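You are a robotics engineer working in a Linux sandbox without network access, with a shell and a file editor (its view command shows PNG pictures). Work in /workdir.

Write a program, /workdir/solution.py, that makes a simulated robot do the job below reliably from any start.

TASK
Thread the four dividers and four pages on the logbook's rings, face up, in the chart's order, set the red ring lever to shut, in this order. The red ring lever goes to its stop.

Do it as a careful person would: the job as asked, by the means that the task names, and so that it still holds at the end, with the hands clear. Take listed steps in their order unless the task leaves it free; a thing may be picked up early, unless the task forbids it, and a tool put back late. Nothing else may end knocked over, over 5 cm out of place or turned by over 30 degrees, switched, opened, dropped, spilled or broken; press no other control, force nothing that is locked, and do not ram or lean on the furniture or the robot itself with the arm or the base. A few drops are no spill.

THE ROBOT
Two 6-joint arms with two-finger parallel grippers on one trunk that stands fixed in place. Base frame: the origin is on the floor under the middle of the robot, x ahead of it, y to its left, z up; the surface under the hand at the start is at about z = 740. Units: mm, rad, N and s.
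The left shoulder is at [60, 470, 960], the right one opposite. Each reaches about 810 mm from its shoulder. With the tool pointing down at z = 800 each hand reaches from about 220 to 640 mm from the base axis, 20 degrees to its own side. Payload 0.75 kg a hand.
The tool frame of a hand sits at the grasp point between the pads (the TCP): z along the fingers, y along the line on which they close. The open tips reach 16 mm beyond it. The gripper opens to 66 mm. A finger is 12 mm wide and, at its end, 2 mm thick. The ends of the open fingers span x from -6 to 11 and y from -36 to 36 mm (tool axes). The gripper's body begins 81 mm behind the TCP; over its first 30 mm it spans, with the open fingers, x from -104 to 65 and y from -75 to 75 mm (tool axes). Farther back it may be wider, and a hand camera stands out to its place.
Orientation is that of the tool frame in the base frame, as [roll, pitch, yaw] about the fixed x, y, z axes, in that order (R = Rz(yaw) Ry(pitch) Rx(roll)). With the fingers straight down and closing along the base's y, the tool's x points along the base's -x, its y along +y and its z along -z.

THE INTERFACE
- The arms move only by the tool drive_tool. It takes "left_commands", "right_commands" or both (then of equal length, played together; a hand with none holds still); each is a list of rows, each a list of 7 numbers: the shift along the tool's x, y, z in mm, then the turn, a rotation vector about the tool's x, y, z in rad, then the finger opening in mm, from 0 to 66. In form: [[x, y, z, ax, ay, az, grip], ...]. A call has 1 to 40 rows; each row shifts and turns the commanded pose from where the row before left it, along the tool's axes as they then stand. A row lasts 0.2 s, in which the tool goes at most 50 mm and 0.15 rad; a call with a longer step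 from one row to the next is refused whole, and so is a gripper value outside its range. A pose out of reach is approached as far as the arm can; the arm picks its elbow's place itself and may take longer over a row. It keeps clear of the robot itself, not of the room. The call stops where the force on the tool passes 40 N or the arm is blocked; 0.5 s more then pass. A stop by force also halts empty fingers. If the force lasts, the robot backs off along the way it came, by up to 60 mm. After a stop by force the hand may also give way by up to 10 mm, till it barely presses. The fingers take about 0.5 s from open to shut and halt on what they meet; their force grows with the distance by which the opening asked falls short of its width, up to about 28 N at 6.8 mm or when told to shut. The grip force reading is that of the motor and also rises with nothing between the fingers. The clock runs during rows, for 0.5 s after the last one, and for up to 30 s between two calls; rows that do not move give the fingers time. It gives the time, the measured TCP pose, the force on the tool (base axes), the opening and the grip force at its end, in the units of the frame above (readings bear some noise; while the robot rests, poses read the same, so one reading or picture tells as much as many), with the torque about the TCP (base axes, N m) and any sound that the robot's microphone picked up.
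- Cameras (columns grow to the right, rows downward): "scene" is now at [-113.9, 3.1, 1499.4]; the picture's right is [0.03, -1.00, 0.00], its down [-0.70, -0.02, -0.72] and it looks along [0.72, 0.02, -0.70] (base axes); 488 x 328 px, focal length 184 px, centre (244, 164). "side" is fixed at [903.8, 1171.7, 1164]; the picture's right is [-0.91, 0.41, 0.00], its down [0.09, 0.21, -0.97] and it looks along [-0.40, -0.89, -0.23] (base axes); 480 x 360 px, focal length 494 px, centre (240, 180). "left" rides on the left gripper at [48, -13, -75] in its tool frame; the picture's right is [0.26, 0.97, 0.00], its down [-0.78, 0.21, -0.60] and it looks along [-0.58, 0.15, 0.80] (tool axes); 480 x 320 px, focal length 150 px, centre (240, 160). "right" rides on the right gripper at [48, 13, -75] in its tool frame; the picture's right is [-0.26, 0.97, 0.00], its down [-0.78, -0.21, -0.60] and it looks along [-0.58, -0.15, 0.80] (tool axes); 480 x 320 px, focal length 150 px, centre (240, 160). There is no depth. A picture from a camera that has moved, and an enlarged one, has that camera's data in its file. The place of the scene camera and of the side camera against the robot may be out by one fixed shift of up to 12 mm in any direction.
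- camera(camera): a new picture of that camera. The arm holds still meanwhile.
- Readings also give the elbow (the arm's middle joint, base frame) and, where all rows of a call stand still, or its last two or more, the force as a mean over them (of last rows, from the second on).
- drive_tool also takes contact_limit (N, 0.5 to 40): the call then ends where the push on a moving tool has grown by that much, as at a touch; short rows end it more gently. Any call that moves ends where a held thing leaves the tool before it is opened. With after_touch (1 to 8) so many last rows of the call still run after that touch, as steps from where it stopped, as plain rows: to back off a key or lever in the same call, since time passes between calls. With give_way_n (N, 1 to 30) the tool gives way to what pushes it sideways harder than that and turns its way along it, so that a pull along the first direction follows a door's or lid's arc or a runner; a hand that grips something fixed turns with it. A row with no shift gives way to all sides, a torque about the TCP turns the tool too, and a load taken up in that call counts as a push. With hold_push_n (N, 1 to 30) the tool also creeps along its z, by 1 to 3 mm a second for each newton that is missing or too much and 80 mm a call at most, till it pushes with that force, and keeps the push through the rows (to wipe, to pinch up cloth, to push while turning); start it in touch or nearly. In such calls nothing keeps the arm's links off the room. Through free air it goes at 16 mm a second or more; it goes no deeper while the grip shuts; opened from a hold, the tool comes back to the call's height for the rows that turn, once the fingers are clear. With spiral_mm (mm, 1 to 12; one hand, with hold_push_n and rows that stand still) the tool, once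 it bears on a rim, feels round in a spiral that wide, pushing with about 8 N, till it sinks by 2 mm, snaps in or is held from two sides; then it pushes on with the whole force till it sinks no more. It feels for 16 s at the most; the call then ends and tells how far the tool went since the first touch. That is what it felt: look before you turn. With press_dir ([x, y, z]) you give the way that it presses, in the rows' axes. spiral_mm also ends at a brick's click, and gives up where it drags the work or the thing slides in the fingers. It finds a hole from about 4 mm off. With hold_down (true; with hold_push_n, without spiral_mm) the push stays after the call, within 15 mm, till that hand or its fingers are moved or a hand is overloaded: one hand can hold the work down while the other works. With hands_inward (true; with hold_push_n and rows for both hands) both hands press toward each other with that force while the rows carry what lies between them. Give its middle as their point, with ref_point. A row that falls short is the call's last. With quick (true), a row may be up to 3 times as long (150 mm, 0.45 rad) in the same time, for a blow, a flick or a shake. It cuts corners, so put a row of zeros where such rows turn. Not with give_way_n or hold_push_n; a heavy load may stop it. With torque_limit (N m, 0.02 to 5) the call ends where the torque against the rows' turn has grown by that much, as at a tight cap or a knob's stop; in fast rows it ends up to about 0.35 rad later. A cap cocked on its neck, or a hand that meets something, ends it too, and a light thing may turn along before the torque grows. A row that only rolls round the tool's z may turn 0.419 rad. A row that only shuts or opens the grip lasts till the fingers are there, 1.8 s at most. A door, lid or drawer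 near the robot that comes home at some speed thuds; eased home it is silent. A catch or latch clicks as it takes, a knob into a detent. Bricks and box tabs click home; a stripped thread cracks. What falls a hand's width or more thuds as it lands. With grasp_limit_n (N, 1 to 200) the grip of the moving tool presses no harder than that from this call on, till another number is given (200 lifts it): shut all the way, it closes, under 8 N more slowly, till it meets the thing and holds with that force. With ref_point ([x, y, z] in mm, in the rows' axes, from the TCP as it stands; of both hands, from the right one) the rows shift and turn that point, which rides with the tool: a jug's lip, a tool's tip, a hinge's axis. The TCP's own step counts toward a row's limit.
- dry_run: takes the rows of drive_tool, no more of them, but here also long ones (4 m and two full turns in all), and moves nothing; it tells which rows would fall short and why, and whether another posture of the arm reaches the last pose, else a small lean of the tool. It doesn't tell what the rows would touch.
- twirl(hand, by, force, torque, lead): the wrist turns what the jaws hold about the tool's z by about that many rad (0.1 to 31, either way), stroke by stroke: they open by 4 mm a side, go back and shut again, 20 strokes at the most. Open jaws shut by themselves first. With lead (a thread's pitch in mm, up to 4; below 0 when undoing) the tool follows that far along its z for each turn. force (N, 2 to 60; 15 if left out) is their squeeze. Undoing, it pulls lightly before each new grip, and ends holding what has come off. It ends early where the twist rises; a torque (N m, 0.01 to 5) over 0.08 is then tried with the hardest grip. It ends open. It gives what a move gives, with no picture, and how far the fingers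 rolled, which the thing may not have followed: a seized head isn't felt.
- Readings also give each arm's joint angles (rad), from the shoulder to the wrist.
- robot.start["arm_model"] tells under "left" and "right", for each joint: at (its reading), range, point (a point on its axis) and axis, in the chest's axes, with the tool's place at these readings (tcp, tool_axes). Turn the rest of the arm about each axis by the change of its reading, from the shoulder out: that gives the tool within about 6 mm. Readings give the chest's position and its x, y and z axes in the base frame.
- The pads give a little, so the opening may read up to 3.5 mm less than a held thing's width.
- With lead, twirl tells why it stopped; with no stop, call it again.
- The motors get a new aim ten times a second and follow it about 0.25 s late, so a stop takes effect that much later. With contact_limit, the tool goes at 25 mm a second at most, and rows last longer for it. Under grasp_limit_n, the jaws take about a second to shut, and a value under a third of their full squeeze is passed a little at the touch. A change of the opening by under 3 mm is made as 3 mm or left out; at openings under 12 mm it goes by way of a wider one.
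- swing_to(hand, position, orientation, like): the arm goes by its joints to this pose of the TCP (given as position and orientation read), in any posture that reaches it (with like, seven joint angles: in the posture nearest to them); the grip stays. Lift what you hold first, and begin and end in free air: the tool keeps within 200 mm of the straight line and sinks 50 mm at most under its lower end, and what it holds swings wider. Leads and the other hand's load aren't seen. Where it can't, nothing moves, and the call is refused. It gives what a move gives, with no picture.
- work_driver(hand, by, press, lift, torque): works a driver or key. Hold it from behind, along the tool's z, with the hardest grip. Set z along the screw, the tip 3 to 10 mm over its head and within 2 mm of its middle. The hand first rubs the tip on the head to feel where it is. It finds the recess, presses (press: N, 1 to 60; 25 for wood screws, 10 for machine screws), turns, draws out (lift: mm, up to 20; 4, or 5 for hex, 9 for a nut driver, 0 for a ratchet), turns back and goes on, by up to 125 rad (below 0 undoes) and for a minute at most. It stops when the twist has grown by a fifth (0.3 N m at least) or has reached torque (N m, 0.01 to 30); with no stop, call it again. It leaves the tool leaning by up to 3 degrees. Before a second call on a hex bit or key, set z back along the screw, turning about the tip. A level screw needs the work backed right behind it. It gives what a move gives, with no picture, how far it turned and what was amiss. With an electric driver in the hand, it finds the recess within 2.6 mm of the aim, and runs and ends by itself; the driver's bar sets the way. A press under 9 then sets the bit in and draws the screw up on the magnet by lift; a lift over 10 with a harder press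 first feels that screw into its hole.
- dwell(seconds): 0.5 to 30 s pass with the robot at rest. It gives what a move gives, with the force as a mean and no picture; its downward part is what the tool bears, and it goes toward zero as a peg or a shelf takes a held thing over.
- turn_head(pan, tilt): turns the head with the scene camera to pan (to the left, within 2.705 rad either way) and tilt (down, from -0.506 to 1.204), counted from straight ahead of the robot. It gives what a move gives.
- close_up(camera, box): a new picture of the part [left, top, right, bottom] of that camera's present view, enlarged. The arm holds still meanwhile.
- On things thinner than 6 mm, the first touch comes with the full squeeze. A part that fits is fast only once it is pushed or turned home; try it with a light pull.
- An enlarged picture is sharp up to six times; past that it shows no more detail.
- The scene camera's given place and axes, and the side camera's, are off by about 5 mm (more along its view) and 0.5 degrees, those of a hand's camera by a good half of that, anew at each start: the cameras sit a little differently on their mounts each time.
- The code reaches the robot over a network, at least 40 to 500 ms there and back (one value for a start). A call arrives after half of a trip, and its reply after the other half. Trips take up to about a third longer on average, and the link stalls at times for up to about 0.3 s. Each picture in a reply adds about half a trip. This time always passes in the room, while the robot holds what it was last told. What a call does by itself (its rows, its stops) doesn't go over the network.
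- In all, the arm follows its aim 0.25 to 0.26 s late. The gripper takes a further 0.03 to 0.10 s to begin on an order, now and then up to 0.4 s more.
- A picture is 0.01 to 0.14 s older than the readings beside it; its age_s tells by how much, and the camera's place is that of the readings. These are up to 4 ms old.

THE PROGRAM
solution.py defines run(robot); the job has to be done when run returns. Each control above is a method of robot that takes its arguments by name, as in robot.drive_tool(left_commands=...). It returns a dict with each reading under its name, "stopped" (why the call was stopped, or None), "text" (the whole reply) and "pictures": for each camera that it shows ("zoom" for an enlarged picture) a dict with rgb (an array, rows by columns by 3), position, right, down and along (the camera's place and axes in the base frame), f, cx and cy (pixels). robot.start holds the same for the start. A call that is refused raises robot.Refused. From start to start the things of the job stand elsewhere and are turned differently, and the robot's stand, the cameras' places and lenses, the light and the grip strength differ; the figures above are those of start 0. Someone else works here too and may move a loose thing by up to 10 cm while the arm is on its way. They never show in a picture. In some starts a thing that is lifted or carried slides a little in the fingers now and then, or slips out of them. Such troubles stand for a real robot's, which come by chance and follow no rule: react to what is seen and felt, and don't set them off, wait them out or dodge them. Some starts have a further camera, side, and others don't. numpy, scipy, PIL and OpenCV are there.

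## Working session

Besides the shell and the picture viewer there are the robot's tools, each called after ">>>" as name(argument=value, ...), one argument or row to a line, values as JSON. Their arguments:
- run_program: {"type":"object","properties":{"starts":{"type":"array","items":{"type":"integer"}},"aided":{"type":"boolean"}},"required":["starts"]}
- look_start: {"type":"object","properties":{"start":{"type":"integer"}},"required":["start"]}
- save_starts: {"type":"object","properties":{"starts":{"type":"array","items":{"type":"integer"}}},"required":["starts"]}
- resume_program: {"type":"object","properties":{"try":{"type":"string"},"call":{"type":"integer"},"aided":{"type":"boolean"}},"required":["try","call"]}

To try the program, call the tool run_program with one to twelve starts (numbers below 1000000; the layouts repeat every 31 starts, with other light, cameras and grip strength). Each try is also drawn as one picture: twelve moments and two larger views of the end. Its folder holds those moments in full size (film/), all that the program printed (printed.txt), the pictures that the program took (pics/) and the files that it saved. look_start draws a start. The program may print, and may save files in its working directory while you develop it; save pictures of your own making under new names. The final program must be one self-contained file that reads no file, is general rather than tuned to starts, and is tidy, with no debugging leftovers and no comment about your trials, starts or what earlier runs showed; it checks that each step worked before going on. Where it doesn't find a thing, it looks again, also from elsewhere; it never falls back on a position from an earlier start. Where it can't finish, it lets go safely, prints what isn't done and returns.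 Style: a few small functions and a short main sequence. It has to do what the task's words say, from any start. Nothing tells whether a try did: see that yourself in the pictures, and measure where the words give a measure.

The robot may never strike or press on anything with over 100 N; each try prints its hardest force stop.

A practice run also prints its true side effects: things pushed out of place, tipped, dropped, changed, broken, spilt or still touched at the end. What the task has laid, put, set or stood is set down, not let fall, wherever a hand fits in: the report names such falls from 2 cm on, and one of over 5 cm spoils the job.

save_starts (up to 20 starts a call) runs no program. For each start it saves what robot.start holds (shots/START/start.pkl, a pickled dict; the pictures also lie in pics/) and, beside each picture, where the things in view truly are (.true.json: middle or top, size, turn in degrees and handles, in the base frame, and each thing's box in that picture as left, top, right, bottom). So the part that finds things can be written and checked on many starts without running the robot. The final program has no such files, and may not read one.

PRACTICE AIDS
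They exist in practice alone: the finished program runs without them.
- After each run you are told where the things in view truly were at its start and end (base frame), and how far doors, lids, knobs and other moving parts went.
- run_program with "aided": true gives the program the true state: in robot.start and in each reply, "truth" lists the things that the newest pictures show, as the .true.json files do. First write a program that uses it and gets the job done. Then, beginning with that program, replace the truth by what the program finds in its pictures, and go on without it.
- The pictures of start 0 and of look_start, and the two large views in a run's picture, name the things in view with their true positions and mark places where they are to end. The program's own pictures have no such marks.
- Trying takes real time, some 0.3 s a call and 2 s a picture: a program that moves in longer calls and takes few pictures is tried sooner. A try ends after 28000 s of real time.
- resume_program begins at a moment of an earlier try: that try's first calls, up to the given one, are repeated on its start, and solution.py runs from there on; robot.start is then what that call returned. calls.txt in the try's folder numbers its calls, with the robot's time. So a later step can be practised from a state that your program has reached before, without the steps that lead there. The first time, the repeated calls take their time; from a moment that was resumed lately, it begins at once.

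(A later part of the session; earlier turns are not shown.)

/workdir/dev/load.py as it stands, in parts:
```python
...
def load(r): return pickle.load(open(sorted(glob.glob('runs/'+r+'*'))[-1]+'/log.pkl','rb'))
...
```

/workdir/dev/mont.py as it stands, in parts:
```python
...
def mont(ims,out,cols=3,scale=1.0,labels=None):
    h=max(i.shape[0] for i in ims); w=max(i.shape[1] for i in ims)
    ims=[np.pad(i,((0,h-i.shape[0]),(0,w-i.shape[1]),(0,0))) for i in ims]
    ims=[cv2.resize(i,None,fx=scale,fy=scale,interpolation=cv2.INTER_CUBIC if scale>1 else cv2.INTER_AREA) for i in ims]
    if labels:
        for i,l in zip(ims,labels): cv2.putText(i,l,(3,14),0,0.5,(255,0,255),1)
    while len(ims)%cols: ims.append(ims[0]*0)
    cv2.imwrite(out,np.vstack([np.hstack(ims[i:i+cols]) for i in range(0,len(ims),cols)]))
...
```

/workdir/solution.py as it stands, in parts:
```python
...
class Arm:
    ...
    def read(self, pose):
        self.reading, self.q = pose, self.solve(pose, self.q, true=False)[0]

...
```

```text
truly, parts that move: red ring lever turns from 0 (shut) to 45 (open) degrees: 45 at the start, -0 to 45 on the way, -0 at the end; logbook front cover turns from 90 (shut) to 0 (open) degrees: -0 at the start, -0.1 to -0 on the way, -0 at the end; logbook ring bow turns from 0 (shut) to 45 (open) degrees: 45 at the start, -0 to 45 on the way, -0 at the end; logbook spine turns from 90 (shut) to 0 (open) degrees: -0 at the start, -0 to 0.1 on the way, -0 at the end; hole punch lever turns from 0 (shut) to 16 (open) degrees: -0 at the start, -0 to -0 on the way, -0 at the end
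All eight sheets are on the rings, and the rings are shut.

start 41477: the program ran to its end; ended at 984 s after 585 calls; force stops 0; side effects: none; picture: runs/073_start41477/film.png
truly, at the start (base frame, mm): blue divider middle [558.0, 276.0, 786.0], turned -90.0 degrees; shut down page middle [380.0, -254.0, 762.0], its own corners [[294.0, -204.0, 761.0], [294.0, -312.0, 762.0], [465.0, -312.0, 762.0], [465.0, -204.0, 762.0]], 100% lying open; green divider middle [570.0, -404.0, 786.0], turned -88.0 degrees; cameras page middle [380.0, 436.0, 762.0], its own corners [[295.0, 486.0, 761.0], [295.0, 378.0, 761.0], [466.0, 378.0, 762.0], [466.0, 486.0, 762.0]], 100% lying open; yellow divider middle [551.0, 456.0, 786.0], turned -91.0 degrees; batteries page middle [380.0, -388.0, 762.0], its own corners [[294.0, -338.0, 761.0], [294.0, -446.0, 761.0], [465.0, -446.0, 762.0], [465.0, -338.0, 762.0]], 100% lying open; red divider middle [554.0, -247.0, 786.0], turned -86.0 degrees; start up page middle [380.0, 302.0, 762.0], its own corners [[295.0, 352.0, 761.0], [295.0, 244.0, 761.0], [466.0, 244.0, 762.0], [466.0, 352.0, 762.0]], 100% lying open; logbook binder middle [441.0, -75.0, 756.0], turned -93.0 degrees; red ring lever middle [358.0, -7.0, 751.0], turned to 45.0 degrees (shut 0.0, open 45.0); logbook ring bow middle [445.0, 2.0, 774.0], turned to 45.0 degrees (shut 0.0, open 45.0); logbook front cover middle [451.0, 130.0, 741.0], turned to -0.0 degrees (shut 90.0, open 0.0); logbook spine middle [446.0, 28.0, 741.0], turned to -0.0 degrees (shut 90.0, open 0.0)
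truly, at the end (base frame, mm): blue divider middle [443.0, -86.0, 744.0], turned -92.0 degrees; shut down page middle [441.0, -80.0, 745.0], its own corners [[357.0, -27.0, 745.0], [353.0, -135.0, 745.0], [524.0, -142.0, 745.0], [528.0, -34.0, 745.0]], 100% lying open; green divider middle [442.0, -87.0, 746.0], turned -93.0 degrees; cameras page middle [440.0, -81.0, 747.0], its own corners [[357.0, -27.0, 747.0], [351.0, -134.0, 747.0], [522.0, -144.0, 747.0], [528.0, -36.0, 747.0]], 100% lying open; yellow divider middle [442.0, -86.0, 748.0], turned -93.0 degrees; batteries page middle [439.0, -82.0, 749.0], its own corners [[357.0, -26.0, 749.0], [349.0, -133.0, 749.0], [520.0, -146.0, 749.0], [528.0, -38.0, 749.0]], 100% lying open; red divider middle [440.0, -87.0, 750.0], turned -93.0 degrees; start up page middle [440.0, -84.0, 751.0], its own corners [[356.0, -30.0, 751.0], [352.0, -138.0, 750.0], [523.0, -145.0, 750.0], [527.0, -37.0, 751.0]], 100% lying open; logbook binder middle [441.0, -74.0, 756.0], turned -92.0 degrees; red ring lever middle [365.0, -7.0, 761.0], turned to -0.0 degrees (shut 0.0, open 45.0)
truly, parts that move: red ring lever turns from 0 (shut) to 45 (open) degrees: 45 at the start, -0 to 45 on the way, -0 at the end; logbook ring bow turns from 0 (shut) to 45 (open) degrees: 45 at the start, -0 to 45 on the way, -0 at the end; logbook front cover turns from 90 (shut) to 0 (open) degrees: -0 at the start, -0 to -0 on the way, -0 at the end; logbook spine turns from 90 (shut) to 0 (open) degrees: -0 at the start, -0 to -0 on the way, -0 at the end; hole punch lever turns from 0 (shut) to 16 (open) degrees: -0 at the start, -0 to -0 on the way, -0 at the end
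All eight sheets are on the rings, and the rings are shut.

start 117410: the program ran to its end; ended at 918 s after 594 calls; force stops 0; side effects: none; picture: runs/073_start117410/film.png
truly, at the start (base frame, mm): blue divider middle [568.0, 240.0, 786.0], turned -90.0 degrees; shut down page middle [380.0, -304.0, 762.0], its own corners [[294.0, -254.0, 761.0], [294.0, -362.0, 762.0], [465.0, -362.0, 762.0], [465.0, -254.0, 762.0]], 100% lying open; green divider middle [557.0, -461.0, 786.0], turned -86.0 degrees; cameras page middle [380.0, 386.0, 762.0], its own corners [[295.0, 436.0, 761.0], [295.0, 328.0, 761.0], [466.0, 328.0, 762.0], [466.0, 436.0, 762.0]], 100% lying open; yellow divider middle [549.0, 395.0, 786.0], turned -82.0 degrees; batteries page middle [380.0, -438.0, 762.0], its own corners [[294.0, -388.0, 761.0], [294.0, -496.0, 761.0], [465.0, -496.0, 762.0], [465.0, -388.0, 762.0]], 100% lying open; red divider middle [568.0, -300.0, 786.0], turned -90.0 degrees; start up page middle [380.0, 252.0, 762.0], its own corners [[295.0, 302.0, 761.0], [295.0, 194.0, 761.0], [466.0, 194.0, 762.0], [466.0, 302.0, 762.0]], 100% lying open; logbook binder middle [485.0, -135.0, 756.0], turned -89.0 degrees; red ring lever middle [397.0, -73.0, 751.0], turned to 45.0 degrees (shut 0.0, open 45.0); logbook ring bow middle [483.0, -58.0, 774.0], turned to 45.0 degrees (shut 0.0, open 45.0); logbook spine middle [482.0, -32.0, 741.0], turned to -0.0 degrees (shut 90.0, open 0.0); logbook front cover middle [480.0, 71.0, 741.0], turned to -0.0 degrees (shut 90.0, open 0.0); filing chart middle [793.0, -124.0, 873.0], turned -83.0 degrees
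truly, at the end (base frame, mm): blue divider middle [484.0, -144.0, 744.0], turned -90.0 degrees; shut down page middle [484.0, -140.0, 745.0], its own corners [[399.0, -88.0, 745.0], [397.0, -196.0, 745.0], [568.0, -199.0, 745.0], [570.0, -91.0, 745.0]], 100% lying open; green divider middle [488.0, -144.0, 746.0], turned -89.0 degrees; cameras page middle [484.0, -139.0, 747.0], its own corners [[398.0, -89.0, 747.0], [398.0, -197.0, 747.0], [569.0, -198.0, 747.0], [569.0, -90.0, 747.0]], 100% lying open; yellow divider middle [486.0, -144.0, 748.0], turned -89.0 degrees; batteries page middle [484.0, -140.0, 749.0], its own corners [[399.0, -88.0, 749.0], [397.0, -196.0, 749.0], [568.0, -199.0, 749.0], [570.0, -91.0, 749.0]], 100% lying open; red divider middle [486.0, -145.0, 750.0], turned -89.0 degrees; start up page middle [487.0, -138.0, 751.0], its own corners [[400.0, -90.0, 751.0], [403.0, -198.0, 750.0], [574.0, -193.0, 750.0], [571.0, -86.0, 751.0]], 100% lying open; logbook binder middle [486.0, -132.0, 756.0], turned -89.0 degrees; red ring lever middle [406.0, -70.0, 761.0], turned to -0.0 degrees (shut 0.0, open 45.0)
truly, parts that move: red ring lever turns from 0 (shut) to 45 (open) degrees: 45 at the start, -0 to 45 on the way, -0 at the end; logbook ring bow turns from 0 (shut) to 45 (open) degrees: 45 at the start, -0 to 45 on the way, -0 at the end; logbook spine turns from 90 (shut) to 0 (open) degrees: -0 at the start, -0 to -0 on the way, -0 at the end; logbook front cover turns from 90 (shut) to 0 (open) degrees: -0 at the start, -0 to -0 on the way, -0 at the end; hole punch lever turns from 0 (shut) to 16 (open) degrees: -0 at the start, -0 to -0 on the way, -0 at the end
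All eight sheets are on the rings, and the rings are shut.

start 744995: the program ran to its end; ended at 1003 s after 627 calls; force stops 0; side effects: none; picture: runs/073_start744995/film.png
truly, at the start (base frame, mm): blue divider middle [565.0, 286.0, 786.0], turned -91.0 degrees; shut down page middle [380.0, -254.0, 762.0], its own corners [[294.0, -204.0, 761.0], [294.0, -312.0, 762.0], [465.0, -312.0, 762.0], [465.0, -204.0, 762.0]], 100% lying open; green divider middle [558.0, -407.0, 786.0], turned -91.0 degrees; cameras page middle [380.0, 436.0, 762.0], its own corners [[295.0, 486.0, 761.0], [295.0, 378.0, 761.0], [466.0, 378.0, 762.0], [466.0, 486.0, 762.0]], 100% lying open; yellow divider middle [564.0, 455.0, 786.0], turned -87.0 degrees; batteries page middle [380.0, -388.0, 762.0], its own corners [[294.0, -338.0, 761.0], [294.0, -446.0, 761.0], [465.0, -446.0, 762.0], [465.0, -338.0, 762.0]], 100% lying open; red divider middle [569.0, -247.0, 786.0], turned -91.0 degrees; start up page middle [380.0, 302.0, 762.0], its own corners [[295.0, 352.0, 761.0], [295.0, 244.0, 761.0], [466.0, 244.0, 762.0], [466.0, 352.0, 762.0]], 100% lying open; logbook binder middle [510.0, -64.0, 756.0], turned -88.0 degrees; red ring lever middle [420.0, -3.0, 751.0], turned to 45.0 degrees (shut 0.0, open 45.0); logbook ring bow middle [507.0, 13.0, 774.0], turned to 45.0 degrees (shut 0.0, open 45.0); logbook front cover middle [502.0, 141.0, 741.0], turned to -0.0 degrees (shut 90.0, open 0.0); logbook spine middle [506.0, 39.0, 741.0], turned to -0.0 degrees (shut 90.0, open 0.0)
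truly, at the end (base frame, mm): blue divider middle [508.0, -74.0, 744.0], turned -90.0 degrees; shut down page middle [509.0, -70.0, 745.0], its own corners [[423.0, -20.0, 745.0], [424.0, -128.0, 745.0], [595.0, -127.0, 745.0], [594.0, -19.0, 745.0]], 100% lying open; green divider middle [512.0, -73.0, 746.0], turned -90.0 degrees; cameras page middle [509.0, -71.0, 747.0], its own corners [[423.0, -22.0, 747.0], [425.0, -130.0, 747.0], [596.0, -127.0, 747.0], [594.0, -19.0, 747.0]], 100% lying open; yellow divider middle [510.0, -74.0, 748.0], turned -89.0 degrees; batteries page middle [509.0, -70.0, 749.0], its own corners [[423.0, -21.0, 749.0], [424.0, -129.0, 749.0], [595.0, -127.0, 749.0], [594.0, -19.0, 749.0]], 100% lying open; red divider middle [511.0, -75.0, 750.0], turned -88.0 degrees; start up page middle [510.0, -70.0, 751.0], its own corners [[423.0, -22.0, 751.0], [426.0, -129.0, 750.0], [597.0, -125.0, 750.0], [594.0, -17.0, 751.0]], 100% lying open; logbook binder middle [511.0, -62.0, 756.0], turned -88.0 degrees; red ring lever middle [430.0, -1.0, 761.0], turned to -0.0 degrees (shut 0.0, open 45.0)
truly, parts that move: red ring lever turns from 0 (shut) to 45 (open) degrees: 45 at the start, -0 to 45 on the way, -0 at the end; logbook ring bow turns from 0 (shut) to 45 (open) degrees: 45 at the start, -0 to 45 on the way, -0 at the end; logbook front cover turns from 90 (shut) to 0 (open) degrees: -0 at the start, -0 to -0 on the way, -0 at the end; logbook spine turns from 90 (shut) to 0 (open) degrees: -0 at the start, -0 to -0 on the way, -0 at the end; hole punch lever turns from 0 (shut) to 16 (open) degrees: -0 at the start, -0 to -0 on the way, -0 at the end
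All eight sheets are on the rings, and the rings are shut.

start 832648: the program ran to its end; ended at 953 s after 555 calls; force stops 0; side effects: none; picture: runs/073_start832648/film.png
truly, at the start (base frame, mm): blue divider middle [571.0, 294.0, 786.0], turned -91.0 degrees; shut down page middle [380.0, -254.0, 762.0], its own corners [[295.0, -204.0, 761.0], [294.0, -312.0, 762.0], [465.0, -312.0, 762.0], [465.0, -204.0, 762.0]], 100% lying open; green divider middle [559.0, -406.0, 786.0], turned -81.0 degrees; cameras page middle [380.0, 436.0, 762.0], its own corners [[295.0, 486.0, 761.0], [295.0, 378.0, 761.0], [465.0, 378.0, 762.0], [465.0, 486.0, 762.0]], 100% lying open; yellow divider middle [557.0, 447.0, 786.0], turned -85.0 degrees; batteries page middle [380.0, -388.0, 762.0], its own corners [[295.0, -338.0, 761.0], [295.0, -446.0, 761.0], [465.0, -446.0, 762.0], [465.0, -338.0, 762.0]], 100% lying open; red divider middle [553.0, -248.0, 786.0], turned -89.0 degrees; start up page middle [380.0, 302.0, 762.0], its own corners [[295.0, 352.0, 761.0], [295.0, 244.0, 761.0], [465.0, 244.0, 762.0], [465.0, 352.0, 762.0]], 100% lying open; logbook binder middle [492.0, -67.0, 756.0], turned -99.0 degrees; red ring lever middle [416.0, 9.0, 751.0], turned to 45.0 degrees (shut 0.0, open 45.0); logbook ring bow middle [504.0, 9.0, 774.0], turned to 45.0 degrees (shut 0.0, open 45.0); logbook front cover middle [523.0, 136.0, 741.0], turned to -0.0 degrees (shut 90.0, open 0.0); logbook spine middle [508.0, 35.0, 741.0], turned to -0.0 degrees (shut 90.0, open 0.0)
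truly, at the end (base frame, mm): blue divider middle [489.0, -78.0, 744.0], turned -99.0 degrees; shut down page middle [490.0, -73.0, 745.0], its own corners [[415.0, -8.0, 745.0], [395.0, -114.0, 745.0], [563.0, -145.0, 745.0], [583.0, -39.0, 745.0]], 100% lying open; green divider middle [493.0, -78.0, 746.0], turned -99.0 degrees; cameras page middle [490.0, -73.0, 747.0], its own corners [[415.0, -8.0, 747.0], [395.0, -114.0, 747.0], [563.0, -145.0, 747.0], [583.0, -39.0, 747.0]], 100% lying open; yellow divider middle [491.0, -76.0, 748.0], turned -97.0 degrees; batteries page middle [490.0, -73.0, 749.0], its own corners [[416.0, -7.0, 749.0], [395.0, -113.0, 749.0], [563.0, -146.0, 748.0], [584.0, -40.0, 749.0]], 100% lying open; red divider middle [490.0, -78.0, 749.0], turned -99.0 degrees; start up page middle [490.0, -73.0, 751.0], its own corners [[415.0, -9.0, 751.0], [396.0, -115.0, 750.0], [565.0, -144.0, 750.0], [583.0, -38.0, 751.0]], 100% lying open; logbook binder middle [493.0, -65.0, 756.0], turned -98.0 degrees; red ring lever middle [425.0, 9.0, 761.0], turned to -0.0 degrees (shut 0.0, open 45.0)
truly, parts that move: red ring lever turns from 0 (shut) to 45 (open) degrees: 45 at the start, -0 to 45 on the way, -0 at the end; logbook ring bow turns from 0 (shut) to 45 (open) degrees: 45 at the start, -0 to 45 on the way, -0 at the end; logbook front cover turns from 90 (shut) to 0 (open) degrees: -0 at the start, -0 to -0 on the way, -0 at the end; logbook spine turns from 90 (shut) to 0 (open) degrees: -0 at the start, -0 to -0 on the way, -0 at the end; hole punch lever turns from 0 (shut) to 16 (open) degrees: -0 at the start, -0 to -0 on the way, -0 at the end
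All eight sheets are on the rings, and the rings are shut.

start 717967: the program ran to its end; ended at 1014 s after 615 calls; force stops 0; side effects: none; picture: runs/073_start717967/film.png
truly, at the start (base frame, mm): blue divider middle [546.0, 267.0, 786.0], turned -96.0 degrees; shut down page middle [380.0, -254.0, 762.0], its own corners [[294.0, -204.0, 761.0], [294.0, -312.0, 762.0], [465.0, -312.0, 762.0], [465.0, -204.0, 762.0]], 100% lying open; green divider middle [537.0, -426.0, 786.0], turned -90.0 degrees; cameras page middle [380.0, 436.0, 762.0], its own corners [[295.0, 486.0, 761.0], [295.0, 378.0, 761.0], [466.0, 378.0, 762.0], [466.0, 486.0, 762.0]], 100% lying open; yellow divider middle [554.0, 450.0, 786.0], turned -89.0 degrees; batteries page middle [380.0, -388.0, 762.0], its own corners [[294.0, -338.0, 761.0], [294.0, -446.0, 761.0], [465.0, -446.0, 762.0], [465.0, -338.0, 762.0]], 100% lying open; red divider middle [568.0, -250.0, 786.0], turned -90.0 degrees; start up page middle [380.0, 302.0, 762.0], its own corners [[295.0, 352.0, 761.0], [295.0, 244.0, 761.0], [466.0, 244.0, 762.0], [466.0, 352.0, 762.0]], 100% lying open; logbook binder middle [473.0, -83.0, 756.0], turned -95.0 degrees; red ring lever middle [392.0, -12.0, 751.0], turned to 45.0 degrees (shut 0.0, open 45.0); logbook front cover middle [491.0, 121.0, 741.0], turned to -0.0 degrees (shut 90.0, open 0.0); logbook ring bow middle [480.0, -6.0, 774.0], turned to 45.0 degrees (shut 0.0, open 45.0); logbook spine middle [482.0, 19.0, 741.0], turned to -0.0 degrees (shut 90.0, open 0.0)
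truly, at the end (base frame, mm): blue divider middle [475.0, -90.0, 744.0], turned -95.0 degrees; shut down page middle [471.0, -87.0, 745.0], its own corners [[391.0, -28.0, 745.0], [380.0, -135.0, 745.0], [550.0, -154.0, 745.0], [561.0, -46.0, 745.0]], 100% lying open; green divider middle [474.0, -92.0, 746.0], turned -95.0 degrees; cameras page middle [471.0, -87.0, 747.0], its own corners [[392.0, -28.0, 747.0], [380.0, -135.0, 747.0], [550.0, -154.0, 747.0], [562.0, -47.0, 747.0]], 100% lying open; yellow divider middle [472.0, -91.0, 748.0], turned -95.0 degrees; batteries page middle [473.0, -86.0, 749.0], its own corners [[392.0, -29.0, 749.0], [384.0, -137.0, 749.0], [554.0, -150.0, 749.0], [563.0, -42.0, 749.0]], 100% lying open; red divider middle [473.0, -92.0, 750.0], turned -95.0 degrees; start up page middle [473.0, -88.0, 751.0], its own corners [[392.0, -31.0, 751.0], [383.0, -138.0, 750.0], [553.0, -152.0, 750.0], [562.0, -45.0, 751.0]], 100% lying open; logbook binder middle [475.0, -79.0, 756.0], turned -94.0 degrees; red ring lever middle [401.0, -10.0, 761.0], turned to -0.0 degrees (shut 0.0, open 45.0)
truly, parts that move: red ring lever turns from 0 (shut) to 45 (open) degrees: 45 at the start, -0 to 45 on the way, -0 at the end; logbook front cover turns from 90 (shut) to 0 (open) degrees: -0 at the start, -0 to -0 on the way, -0 at the end; logbook ring bow turns from 0 (shut) to 45 (open) degrees: 45 at the start, -0 to 45 on the way, -0 at the end; logbook spine turns from 90 (shut) to 0 (open) degrees: -0 at the start, -0 to -0 on the way, -0 at the end; hole punch lever turns from 0 (shut) to 16 (open) degrees: -0 at the start, -0 to -0 on the way, -0 at the end
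All eight sheets are on the rings, and the rings are shut.
```

```bash
cd /workdir && ls runs/073_start310022 runs/073_start310022/pics | head -30; ls runs/073_start310022/pics | tail -8; for d in runs/073_*; do echo $d $(cat $d/printed.txt | tr '\n' '|'); done; cat dev/mont.py
```

```text
runs/073_start310022:
calls.txt
film
film.png
pics
printed.txt
solution.py

runs/073_start310022/pics:
000_left.json
000_left.png
000_right.json
000_right.png
000_scene.json
000_scene.png
000_side.json
000_side.png
002_scene.json
002_scene.png
009_zoom.json
009_zoom.png
011_zoom.json
011_zoom.png
013_zoom.json
013_zoom.png
014_zoom.json
014_zoom.png
015_zoom.json
015_zoom.png
016_zoom.json
753_zoom.json
753_zoom.png
754_zoom.json
754_zoom.png
755_zoom.json
755_zoom.png
756_zoom.json
756_zoom.png
runs/073_start117410 All eight sheets are on the rings, and the rings are shut.|
runs/073_start210111 All eight sheets are on the rings, and the rings are shut.|
runs/073_start310022 All eight sheets are on the rings, and the rings are shut.|
runs/073_start331633 All eight sheets are on the rings, and the rings are shut.|
runs/073_start41477 All eight sheets are on the rings, and the rings are shut.|
runs/073_start53223 All eight sheets are on the rings, and the rings are shut.|
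runs/073_start558645 All eight sheets are on the rings, and the rings are shut.|
runs/073_start570212 All eight sheets are on the rings, and the rings are shut.|
runs/073_start717967 All eight sheets are on the rings, and the rings are shut.|
runs/073_start744995 All eight sheets are on the rings, and the rings are shut.|
runs/073_start769567 All eight sheets are on the rings, and the rings are shut.|
runs/073_start832648 All eight sheets are on the rings, and the rings are shut.|
import sys,cv2,numpy as np
def mont(ims,out,cols=3,scale=1.0,labels=None):
    h=max(i.shape[0] for i in ims); w=max(i.shape[1] for i in ims)
    ims=[np.pad(i,((0,h-i.shape[0]),(0,w-i.shape[1]),(0,0))) for i in ims]
    ims=[cv2.resize(i,None,fx=scale,fy=scale,interpolation=cv2.INTER_CUBIC if scale>1 else cv2.INTER_AREA) for i in ims]
    if labels:
        for i,l in zip(ims,labels): cv2.putText(i,l,(3,14),0,0.5,(255,0,255),1)
    while len(ims)%cols: ims.append(ims[0]*0)
    cv2.imwrite(out,np.vstack([np.hstack(ims[i:i+cols]) for i in range(0,len(ims),cols)]))
if __name__=='__main__':
    fs=sys.argv[4:]
    mont([cv2.imread(f) for f in fs],sys.argv[1],int(sys.argv[2]),float(sys.argv[3]),[f.split('/')[-1][:-4] for f in fs])
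```

View /workdir/runs/073_start310022/film.png

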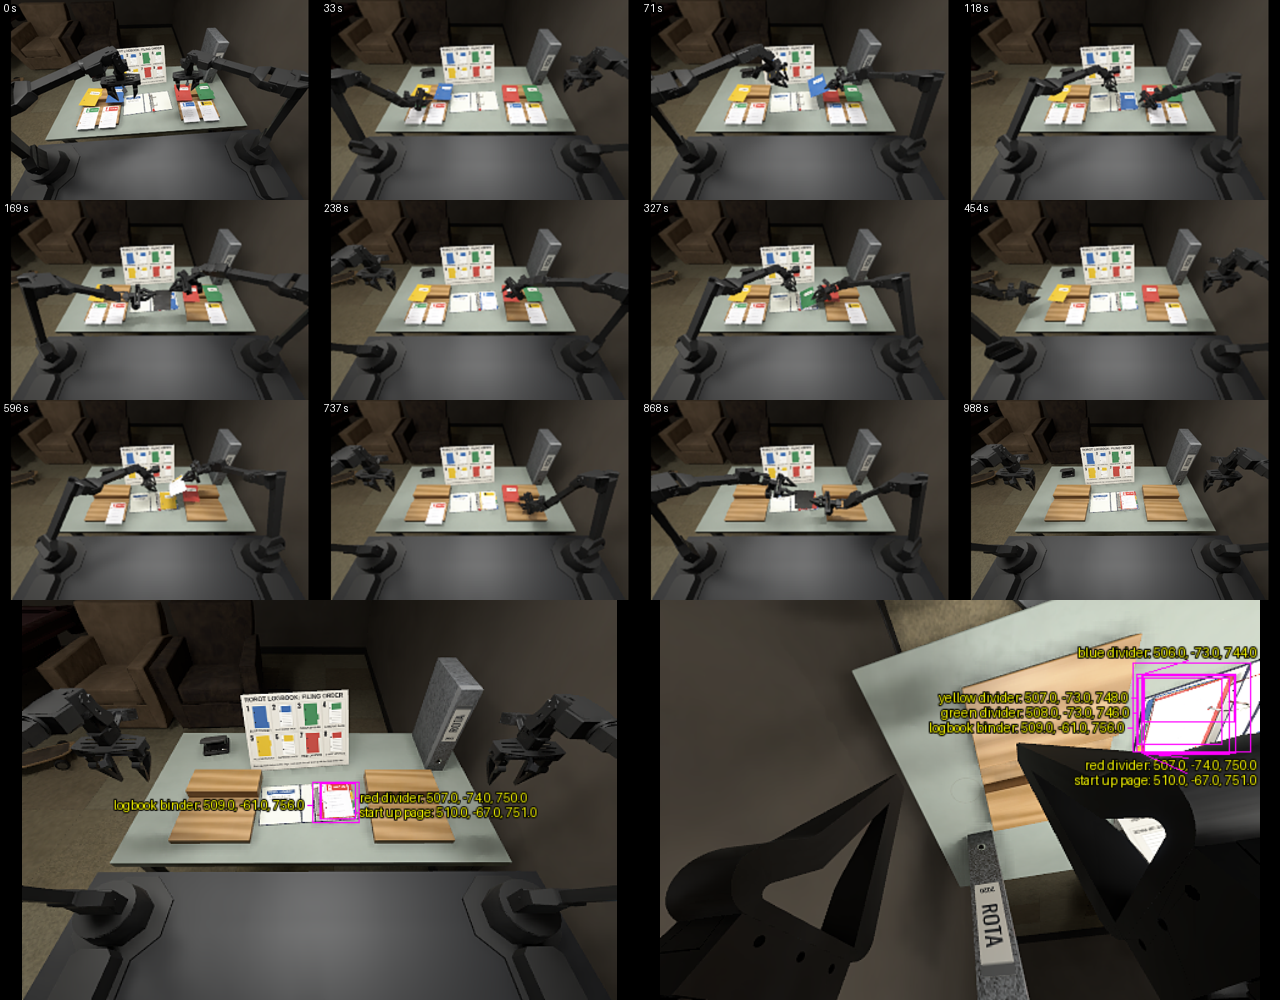

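```bash
cd /workdir && cat > dev/ends.py <<'EOF'
import sys,glob,cv2,json
sys.path.insert(0,'dev')
from mont import mont
ds=sorted(glob.glob(f'runs/{sys.argv[1]}_*'))
ends=[];charts=[];lab=[]
for d in ds:
    zs=sorted(glob.glob(d+'/pics/*_zoom.png'),key=lambda f:int(f.split('/')[-1].split('_')[0]))
    ends.append(cv2.imread(zs[-1])); lab.append(d.split('start')[-1])
    f0=json.load(open(d+'/pics/000_scene.json'))
    key=[k for k in f0 if k.startswith('f')][0]
    c=[z for z in zs[:30] if abs(json.load(open(z[:-3]+'json'))[key]/f0[key]-2.2)<.1]
    charts.append(cv2.imread(c[-1])[40:260,90:400])
mont(ends,'/tmp/a.png',3,1.0,lab); mont(charts,'/tmp/b.png',4,1.2,lab)
EOF
python3 dev/ends.py 073
```

```text
(no output)
```

View /tmp/a.png

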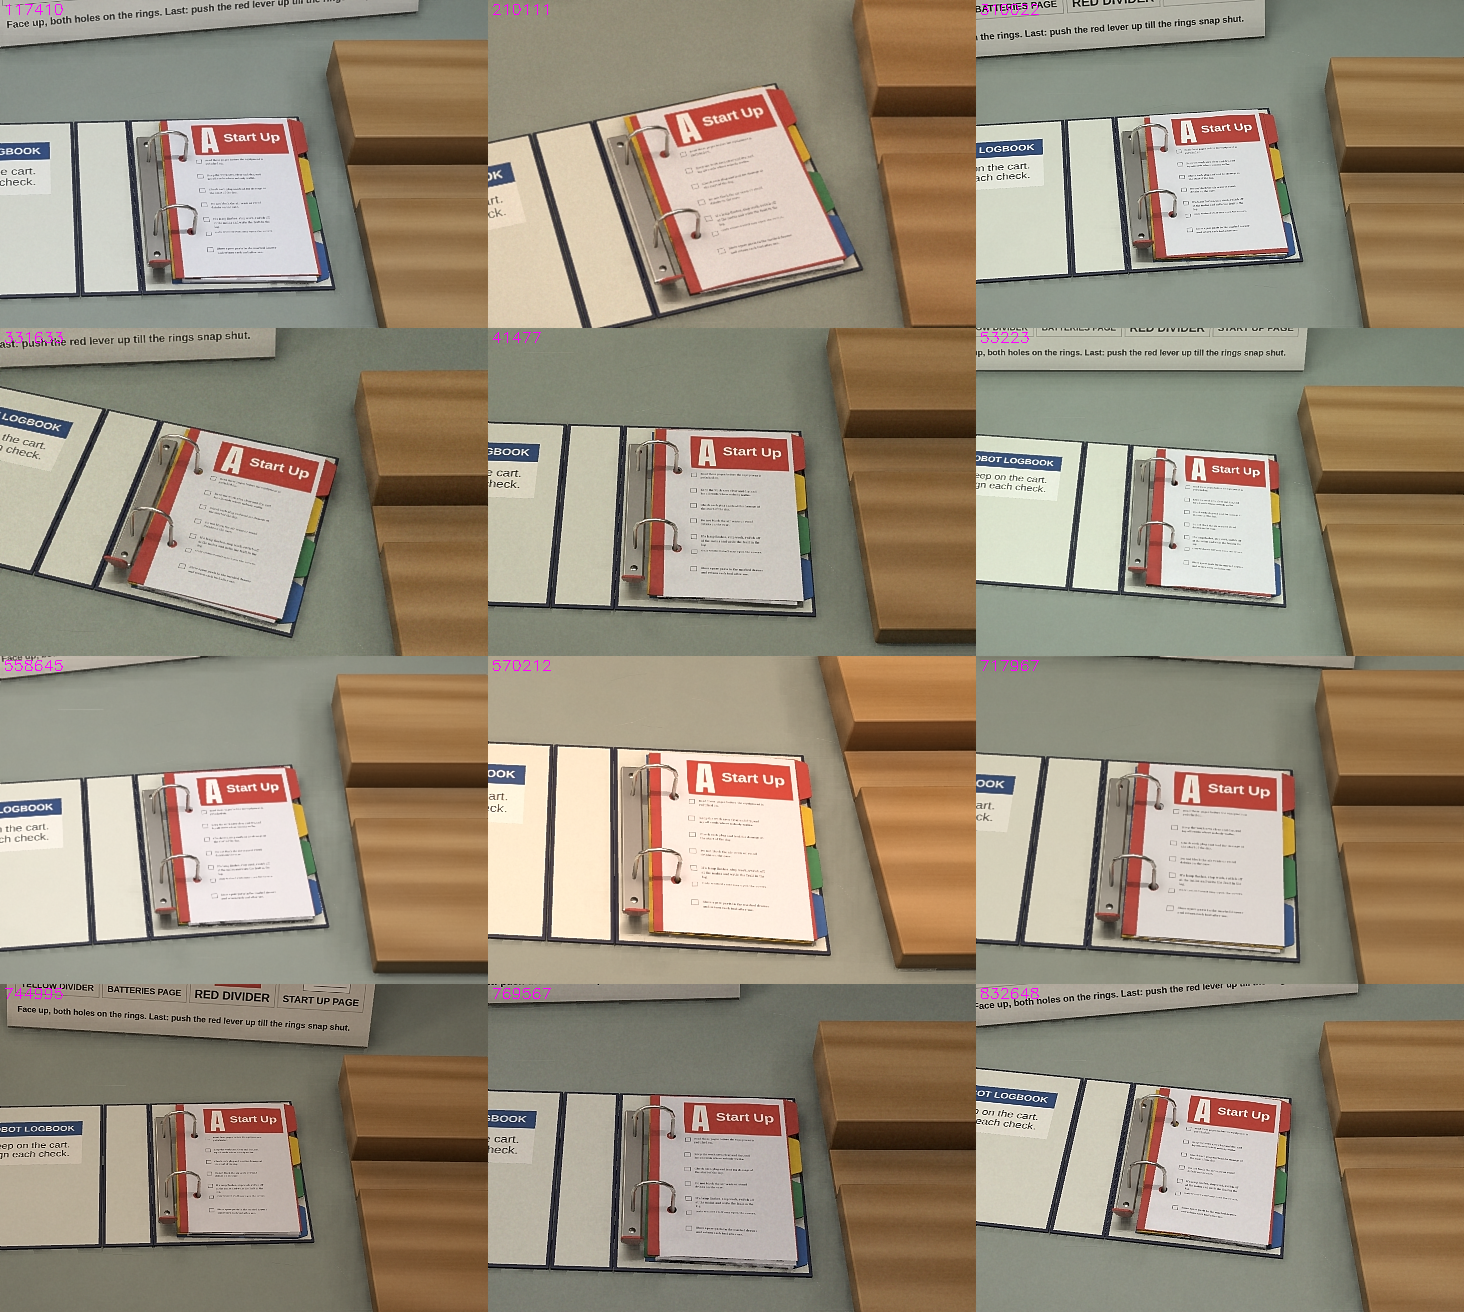

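View /tmp/b.png

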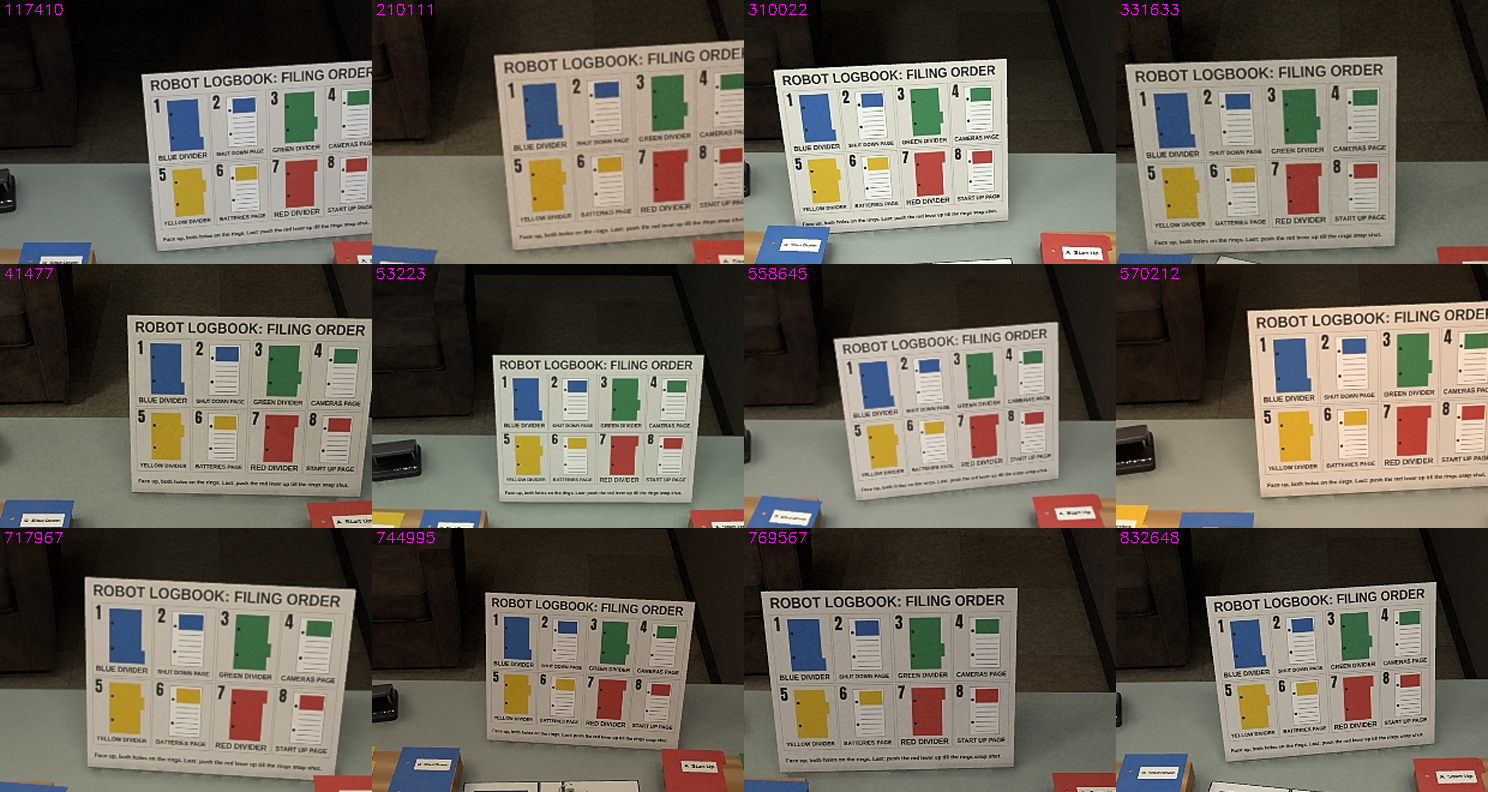

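```bash
cd /workdir && python3 - <<'EOF'
import glob,random,ast,re
used={int(d.split('start')[-1]) for d in glob.glob('runs/*start*') if d.split('start')[-1].isdigit()}
for r in ('070','071','073'): print(r, sorted(int(d.split('start')[-1])%31 for d in glob.glob(f'runs/{r}_*')))
done={int(d.split('start')[-1])%31 for d in glob.glob('runs/073_*')}
random.seed(74)
print([(l,random.randrange(100,32000)*31+l) for l in range(31) if l not in done])
src=open('solution.py').read(); t=ast.parse(src)
names=[n.name for n in ast.walk(t) if isinstance(n,(ast.FunctionDef,ast.ClassDef))]+[a.asname or a.name for n in ast.walk(t) if isinstance(n,(ast.Import,ast.ImportFrom)) for a in n.names]+[x.id for n in t.body if isinstance(n,ast.Assign) for x in n.targets if isinstance(x,ast.Name)]
print('unused',[n for n in names if len(re.findall(r'\b'+n+r'\b',src))<2])
print('longest', sorted(((n.end_lineno-n.lineno+1,n.name) for n in ast.walk(t) if isinstance(n,ast.FunctionDef)),reverse=True)[:6])
EOF
grep -n "open(\|truth\|pickle\|imwrite\|sleep" solution.py; grep -n "#" solution.py; cmp solution.py runs/073_start310022/solution.py && echo same
```

```text
070 [3, 10, 18, 20, 21, 26]
071 [6, 10, 14, 18, 20, 21, 22, 24, 26, 26, 26, 29]
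073 [3, 7, 13, 19, 22, 23, 24, 25, 26, 27, 29, 30]
[(0, 876401), (1, 623349), (2, 526506), (4, 884062), (5, 118487), (6, 327397), (8, 125620), (9, 815743), (10, 317109), (11, 187840), (12, 892347), (14, 872819), (15, 951498), (16, 223123), (17, 360082), (18, 125103), (20, 451752), (21, 817460), (28, 467043)]
unused ['run']
longest [(26, 'choose_grip'), (25, 'hand_over'), (25, '__init__'), (24, 'pick'), (22, 'find_holes'), (21, 'stroke')]
23:TIP = np.array([3.0, 0.0, 16.0])  # where the fingertips meet, in the tool frame
30:# ---------------------------------------------------------------- geometry
87:# ---------------------------------------------------------------- fitting outlines to pictures
249:POSTS = HOLES + (0, 0, 30)  # their tips
251:# ---------------------------------------------------------------- the arms
268:    # joint offsets, joint sag per N m, shift and turn of the base, shift and turn of the tool
441:# ---------------------------------------------------------------- seeing
443:# hue, its play and the least saturation
653:        self.held = inv(arm.pose @ frame(TIP)) @ pose  # seen from the fingertips
734:# ---------------------------------------------------------------- keeping clear
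776:# ---------------------------------------------------------------- the job
778:HANGING = frame((360, 24, 935), turn([0, np.pi / 2, 0]))  # hung upright, even a page stays flat
779:RELEASE = 30  # the opening at which a sheet is let go
780:# The holes' way onto the posts, as (to the left, up) from their tips. A page is hooked on
781:# and drawn back a little, because it would buckle if it were pushed.
783:# Ways of a fingertip in the binder's frame. Aimed under the spine, the soft arm presses on it lightly.
813:        self.sheet, self.pile = None, 0  # the sheet in hand, and how many are filed, each 1 mm high
870:        for lower, back in ((5, 24), (4, 10), (0, 0)):  # the lower finger has to pass under the edge
874:        if thing[0] == "page":  # lift the corner first, so that the slanting pinch does not crease it
962:            if (holes[:, 1:] < (-4, 2)).all(1).any():  # its edge is caught behind a post
975:            way = [self.aligned(holes * (1, 1, 0), (-1, -2))]  # draws on a page that rests on the tips
999:            if kind == "divider":  # its stiff edge has to end just above the pile, so as not to drop on it
1039:        least = .6 * (thing[0] == "divider")  # a wavy page's edges fit badly
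same
```

>>> run_program(
  starts=[876401,623349,526506,884062,118487,125620,815743,187840,892347,951498,223123,467043],
)

```text
start 876401: the program ran to its end; ended at 988 s after 591 calls; force stops 0; side effects: none; picture: runs/074_start876401/film.png
truly, at the start (base frame, mm): blue divider middle [500.0, 218.0, 786.0], turned -88.0 degrees; shut down page middle [330.0, -304.0, 762.0], its own corners [[244.0, -254.0, 761.0], [244.0, -362.0, 762.0], [415.0, -362.0, 762.0], [415.0, -254.0, 762.0]], 100% lying open; green divider middle [505.0, -462.0, 786.0], turned -82.0 degrees; cameras page middle [330.0, 386.0, 762.0], its own corners [[245.0, 436.0, 761.0], [245.0, 328.0, 761.0], [416.0, 328.0, 762.0], [416.0, 436.0, 762.0]], 100% lying open; yellow divider middle [518.0, 390.0, 786.0], turned -90.0 degrees; batteries page middle [330.0, -438.0, 762.0], its own corners [[244.0, -388.0, 761.0], [244.0, -496.0, 761.0], [415.0, -496.0, 762.0], [415.0, -388.0, 762.0]], 100% lying open; red divider middle [506.0, -278.0, 786.0], turned -83.0 degrees; start up page middle [330.0, 252.0, 762.0], its own corners [[245.0, 302.0, 761.0], [245.0, 194.0, 761.0], [416.0, 194.0, 762.0], [416.0, 302.0, 762.0]], 100% lying open; logbook binder middle [457.0, -108.0, 756.0], turned -90.0 degrees; red ring lever middle [371.0, -43.0, 751.0], turned to 45.0 degrees (shut 0.0, open 45.0); logbook ring bow middle [457.0, -31.0, 774.0], turned to 45.0 degrees (shut 0.0, open 45.0); logbook front cover middle [458.0, 98.0, 741.0], turned to -0.0 degrees (shut 90.0, open 0.0); logbook spine middle [458.0, -5.0, 741.0], turned to -0.0 degrees (shut 90.0, open 0.0); box file middle [755.0, -550.0, 920.0], turned -90.0 degrees; filing chart middle [750.0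, 4.0, 873.0], turned -98.0 degrees
truly, at the end (base frame, mm): blue divider middle [454.0, -119.0, 744.0], turned -92.0 degrees; shut down page middle [456.0, -115.0, 745.0], its own corners [[372.0, -63.0, 745.0], [369.0, -171.0, 745.0], [540.0, -175.0, 745.0], [543.0, -67.0, 745.0]], 100% lying open; green divider middle [456.0, -119.0, 746.0], turned -91.0 degrees; cameras page middle [455.0, -115.0, 747.0], its own corners [[371.0, -64.0, 747.0], [369.0, -172.0, 747.0], [540.0, -174.0, 747.0], [542.0, -66.0, 747.0]], 100% lying open; yellow divider middle [455.0, -119.0, 748.0], turned -91.0 degrees; batteries page middle [455.0, -115.0, 749.0], its own corners [[371.0, -63.0, 749.0], [368.0, -171.0, 749.0], [539.0, -175.0, 749.0], [542.0, -67.0, 749.0]], 100% lying open; red divider middle [455.0, -119.0, 750.0], turned -91.0 degrees; start up page middle [459.0, -115.0, 751.0], its own corners [[372.0, -69.0, 752.0], [376.0, -177.0, 750.0], [547.0, -169.0, 750.0], [542.0, -61.0, 751.0]], 100% lying open; logbook binder middle [458.0, -107.0, 756.0], turned -89.0 degrees; red ring lever middle [378.0, -44.0, 761.0], turned to -0.0 degrees (shut 0.0, open 45.0); box file middle [755.0, -550.0, 920.0], turned -90.0 degrees
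truly, parts that move: red ring lever turns from 0 (shut) to 45 (open) degrees: 45 at the start, -0 to 45 on the way, -0 at the end; logbook ring bow turns from 0 (shut) to 45 (open) degrees: 45 at the start, -0 to 45 on the way, -0 at the end; logbook front cover turns from 90 (shut) to 0 (open) degrees: -0 at the start, -0 to -0 on the way, -0 at the end; logbook spine turns from 90 (shut) to 0 (open) degrees: -0 at the start, -0 to -0 on the way, -0 at the end; hole punch lever turns from 0 (shut) to 16 (open) degrees: -0 at the start, -0 to -0 on the way, -0 at the end
All eight sheets are on the rings, and the rings are shut.

start 623349: the program ran to its end; ended at 932 s after 584 calls; force stops 0; side effects: none; picture: runs/074_start623349/film.png
truly, at the start (base frame, mm): blue divider middle [564.0, 289.0, 786.0], turned -91.0 degrees; shut down page middle [380.0, -254.0, 762.0], its own corners [[294.0, -204.0, 761.0], [294.0, -312.0, 762.0], [465.0, -312.0, 762.0], [465.0, -204.0, 762.0]], 100% lying open; green divider middle [547.0, -414.0, 786.0], turned -90.0 degrees; cameras page middle [380.0, 436.0, 762.0], its own corners [[295.0, 486.0, 761.0], [295.0, 378.0, 761.0], [466.0, 378.0, 762.0], [466.0, 486.0, 762.0]], 100% lying open; yellow divider middle [547.0, 438.0, 786.0], turned -87.0 degrees; batteries page middle [380.0, -388.0, 762.0], its own corners [[294.0, -338.0, 761.0], [294.0, -446.0, 761.0], [465.0, -446.0, 762.0], [465.0, -338.0, 762.0]], 100% lying open; red divider middle [568.0, -250.0, 786.0], turned -90.0 degrees; start up page middle [380.0, 302.0, 762.0], its own corners [[295.0, 352.0, 761.0], [295.0, 244.0, 761.0], [466.0, 244.0, 762.0], [466.0, 352.0, 762.0]], 100% lying open; logbook binder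 middle [458.0, -73.0, 756.0], turned -97.0 degrees; red ring lever middle [380.0, 1.0, 751.0], turned to 45.0 degrees (shut 0.0, open 45.0); logbook ring bow middle [467.0, 4.0, 774.0], turned to 45.0 degrees (shut 0.0, open 45.0); logbook front cover middle [482.0, 131.0, 741.0], turned to -0.0 degrees (shut 90.0, open 0.0); logbook spine middle [470.0, 30.0, 741.0], turned to -0.0 degrees (shut 90.0, open 0.0)
truly, at the end (base frame, mm): blue divider middle [454.0, -81.0, 744.0], turned -98.0 degrees; shut down page middle [455.0, -76.0, 745.0], its own corners [[377.0, -15.0, 745.0], [363.0, -122.0, 745.0], [533.0, -144.0, 745.0], [546.0, -37.0, 745.0]], 100% lying open; green divider middle [457.0, -82.0, 746.0], turned -98.0 degrees; cameras page middle [455.0, -76.0, 747.0], its own corners [[377.0, -16.0, 747.0], [363.0, -122.0, 747.0], [533.0, -144.0, 747.0], [546.0, -37.0, 747.0]], 100% lying open; yellow divider middle [457.0, -81.0, 748.0], turned -96.0 degrees; batteries page middle [456.0, -75.0, 749.0], its own corners [[377.0, -15.0, 749.0], [364.0, -123.0, 749.0], [534.0, -143.0, 749.0], [547.0, -36.0, 749.0]], 100% lying open; red divider middle [455.0, -82.0, 750.0], turned -97.0 degrees; start up page middle [455.0, -77.0, 751.0], its own corners [[377.0, -16.0, 752.0], [362.0, -123.0, 750.0], [532.0, -146.0, 750.0], [546.0, -39.0, 751.0]], 100% lying open; logbook binder middle [458.0, -69.0, 756.0], turned -97.0 degrees; red ring lever middle [388.0, 4.0, 761.0], turned to -0.0 degrees (shut 0.0, open 45.0)
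truly, parts that move: red ring lever turns from 0 (shut) to 45 (open) degrees: 45 at the start, -0 to 45 on the way, -0 at the end; logbook ring bow turns from 0 (shut) to 45 (open) degrees: 45 at the start, -0 to 45 on the way, -0 at the end; logbook front cover turns from 90 (shut) to 0 (open) degrees: -0 at the start, -0 to -0 on the way, -0 at the end; logbook spine turns from 90 (shut) to 0 (open) degrees: -0 at the start, -0 to -0 on the way, -0 at the end; hole punch lever turns from 0 (shut) to 16 (open) degrees: -0 at the start, -0 to -0 on the way, -0 at the end
All eight sheets are on the rings, and the rings are shut.

start 526506: the program ran to its end; ended at 876 s after 581 calls; force stops 0; side effects: none; picture: runs/074_start526506/film.png
truly, at the start (base frame, mm): blue divider middle [564.0, 279.0, 786.0], turned -93.0 degrees; shut down page middle [380.0, -254.0, 762.0], its own corners [[294.0, -204.0, 761.0], [294.0, -312.0, 762.0], [465.0, -312.0, 762.0], [465.0, -204.0, 762.0]], 100% lying open; green divider middle [549.0, -412.0, 786.0], turned -92.0 degrees; cameras page middle [380.0, 436.0, 762.0], its own corners [[295.0, 486.0, 761.0], [295.0, 378.0, 761.0], [466.0, 378.0, 762.0], [466.0, 486.0, 762.0]], 100% lying open; yellow divider middle [566.0, 442.0, 786.0], turned -94.0 degrees; batteries page middle [380.0, -388.0, 762.0], its own corners [[294.0, -338.0, 761.0], [294.0, -446.0, 761.0], [465.0, -446.0, 762.0], [465.0, -338.0, 762.0]], 100% lying open; red divider middle [560.0, -251.0, 786.0], turned -90.0 degrees; start up page middle [380.0, 302.0, 762.0], its own corners [[295.0, 352.0, 761.0], [295.0, 244.0, 761.0], [466.0, 244.0, 762.0], [466.0, 352.0, 762.0]], 100% lying open; logbook binder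 middle [459.0, -68.0, 756.0], turned -94.0 degrees; red ring lever middle [377.0, 1.0, 751.0], turned to 45.0 degrees (shut 0.0, open 45.0); logbook ring bow middle [464.0, 9.0, 774.0], turned to 45.0 degrees (shut 0.0, open 45.0); logbook front cover middle [472.0, 137.0, 741.0], turned to -0.0 degrees (shut 90.0, open 0.0); logbook spine middle [466.0, 35.0, 741.0], turned to -0.0 degrees (shut 90.0, open 0.0)
truly, at the end (base frame, mm): blue divider middle [458.0, -82.0, 744.0], turned -94.0 degrees; shut down page middle [458.0, -76.0, 745.0], its own corners [[377.0, -19.0, 745.0], [368.0, -126.0, 745.0], [539.0, -140.0, 745.0], [548.0, -33.0, 745.0]], 100% lying open; green divider middle [462.0, -82.0, 746.0], turned -93.0 degrees; cameras page middle [458.0, -76.0, 747.0], its own corners [[377.0, -19.0, 747.0], [367.0, -126.0, 747.0], [537.0, -142.0, 747.0], [547.0, -34.0, 747.0]], 100% lying open; yellow divider middle [460.0, -82.0, 748.0], turned -94.0 degrees; batteries page middle [458.0, -77.0, 749.0], its own corners [[377.0, -18.0, 749.0], [367.0, -126.0, 749.0], [537.0, -142.0, 749.0], [547.0, -35.0, 749.0]], 100% lying open; red divider middle [461.0, -82.0, 750.0], turned -94.0 degrees; start up page middle [459.0, -78.0, 751.0], its own corners [[377.0, -23.0, 750.0], [370.0, -130.0, 750.0], [541.0, -141.0, 750.0], [547.0, -33.0, 751.0]], 100% lying open; logbook binder middle [461.0, -68.0, 756.0], turned -94.0 degrees; red ring lever middle [387.0, 0.0, 761.0], turned to -0.0 degrees (shut 0.0, open 45.0)
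truly, parts that move: red ring lever turns from 0 (shut) to 45 (open) degrees: 45 at the start, -0 to 45 on the way, -0 at the end; logbook ring bow turns from 0 (shut) to 45 (open) degrees: 45 at the start, -0 to 45 on the way, -0 at the end; logbook front cover turns from 90 (shut) to 0 (open) degrees: -0 at the start, -0 to -0 on the way, -0 at the end; logbook spine turns from 90 (shut) to 0 (open) degrees: -0 at the start, -0 to -0 on the way, -0 at the end; hole punch lever turns from 0 (shut) to 16 (open) degrees: -0 at the start, -0 to -0 on the way, -0 at the end
All eight sheets are on the rings, and the rings are shut.

start 884062: the program ran to its end; ended at 994 s after 552 calls; force stops 0; side effects: none; picture: runs/074_start884062/film.png
truly, at the start (base frame, mm): blue divider middle [566.0, 292.0, 786.0], turned -91.0 degrees; shut down page middle [380.0, -254.0, 762.0], its own corners [[294.0, -204.0, 761.0], [294.0, -312.0, 762.0], [465.0, -312.0, 762.0], [465.0, -204.0, 762.0]], 100% lying open; green divider middle [566.0, -406.0, 786.0], turned -83.0 degrees; cameras page middle [380.0, 436.0, 762.0], its own corners [[295.0, 486.0, 761.0], [295.0, 378.0, 761.0], [466.0, 378.0, 762.0], [466.0, 486.0, 762.0]], 100% lying open; yellow divider middle [565.0, 443.0, 786.0], turned -89.0 degrees; batteries page middle [380.0, -388.0, 762.0], its own corners [[294.0, -338.0, 761.0], [294.0, -446.0, 761.0], [465.0, -446.0, 762.0], [465.0, -338.0, 762.0]], 100% lying open; red divider middle [568.0, -250.0, 786.0], turned -90.0 degrees; start up page middle [380.0, 302.0, 762.0], its own corners [[295.0, 352.0, 761.0], [295.0, 244.0, 761.0], [466.0, 244.0, 762.0], [466.0, 352.0, 762.0]], 100% lying open; logbook binder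 middle [439.0, -72.0, 756.0], turned -100.0 degrees; red ring lever middle [365.0, 6.0, 751.0], turned to 45.0 degrees (shut 0.0, open 45.0); logbook ring bow middle [453.0, 3.0, 774.0], turned to 45.0 degrees (shut 0.0, open 45.0); logbook front cover middle [475.0, 130.0, 741.0], turned to -0.0 degrees (shut 90.0, open 0.0); logbook spine middle [457.0, 29.0, 741.0], turned to -0.0 degrees (shut 90.0, open 0.0)
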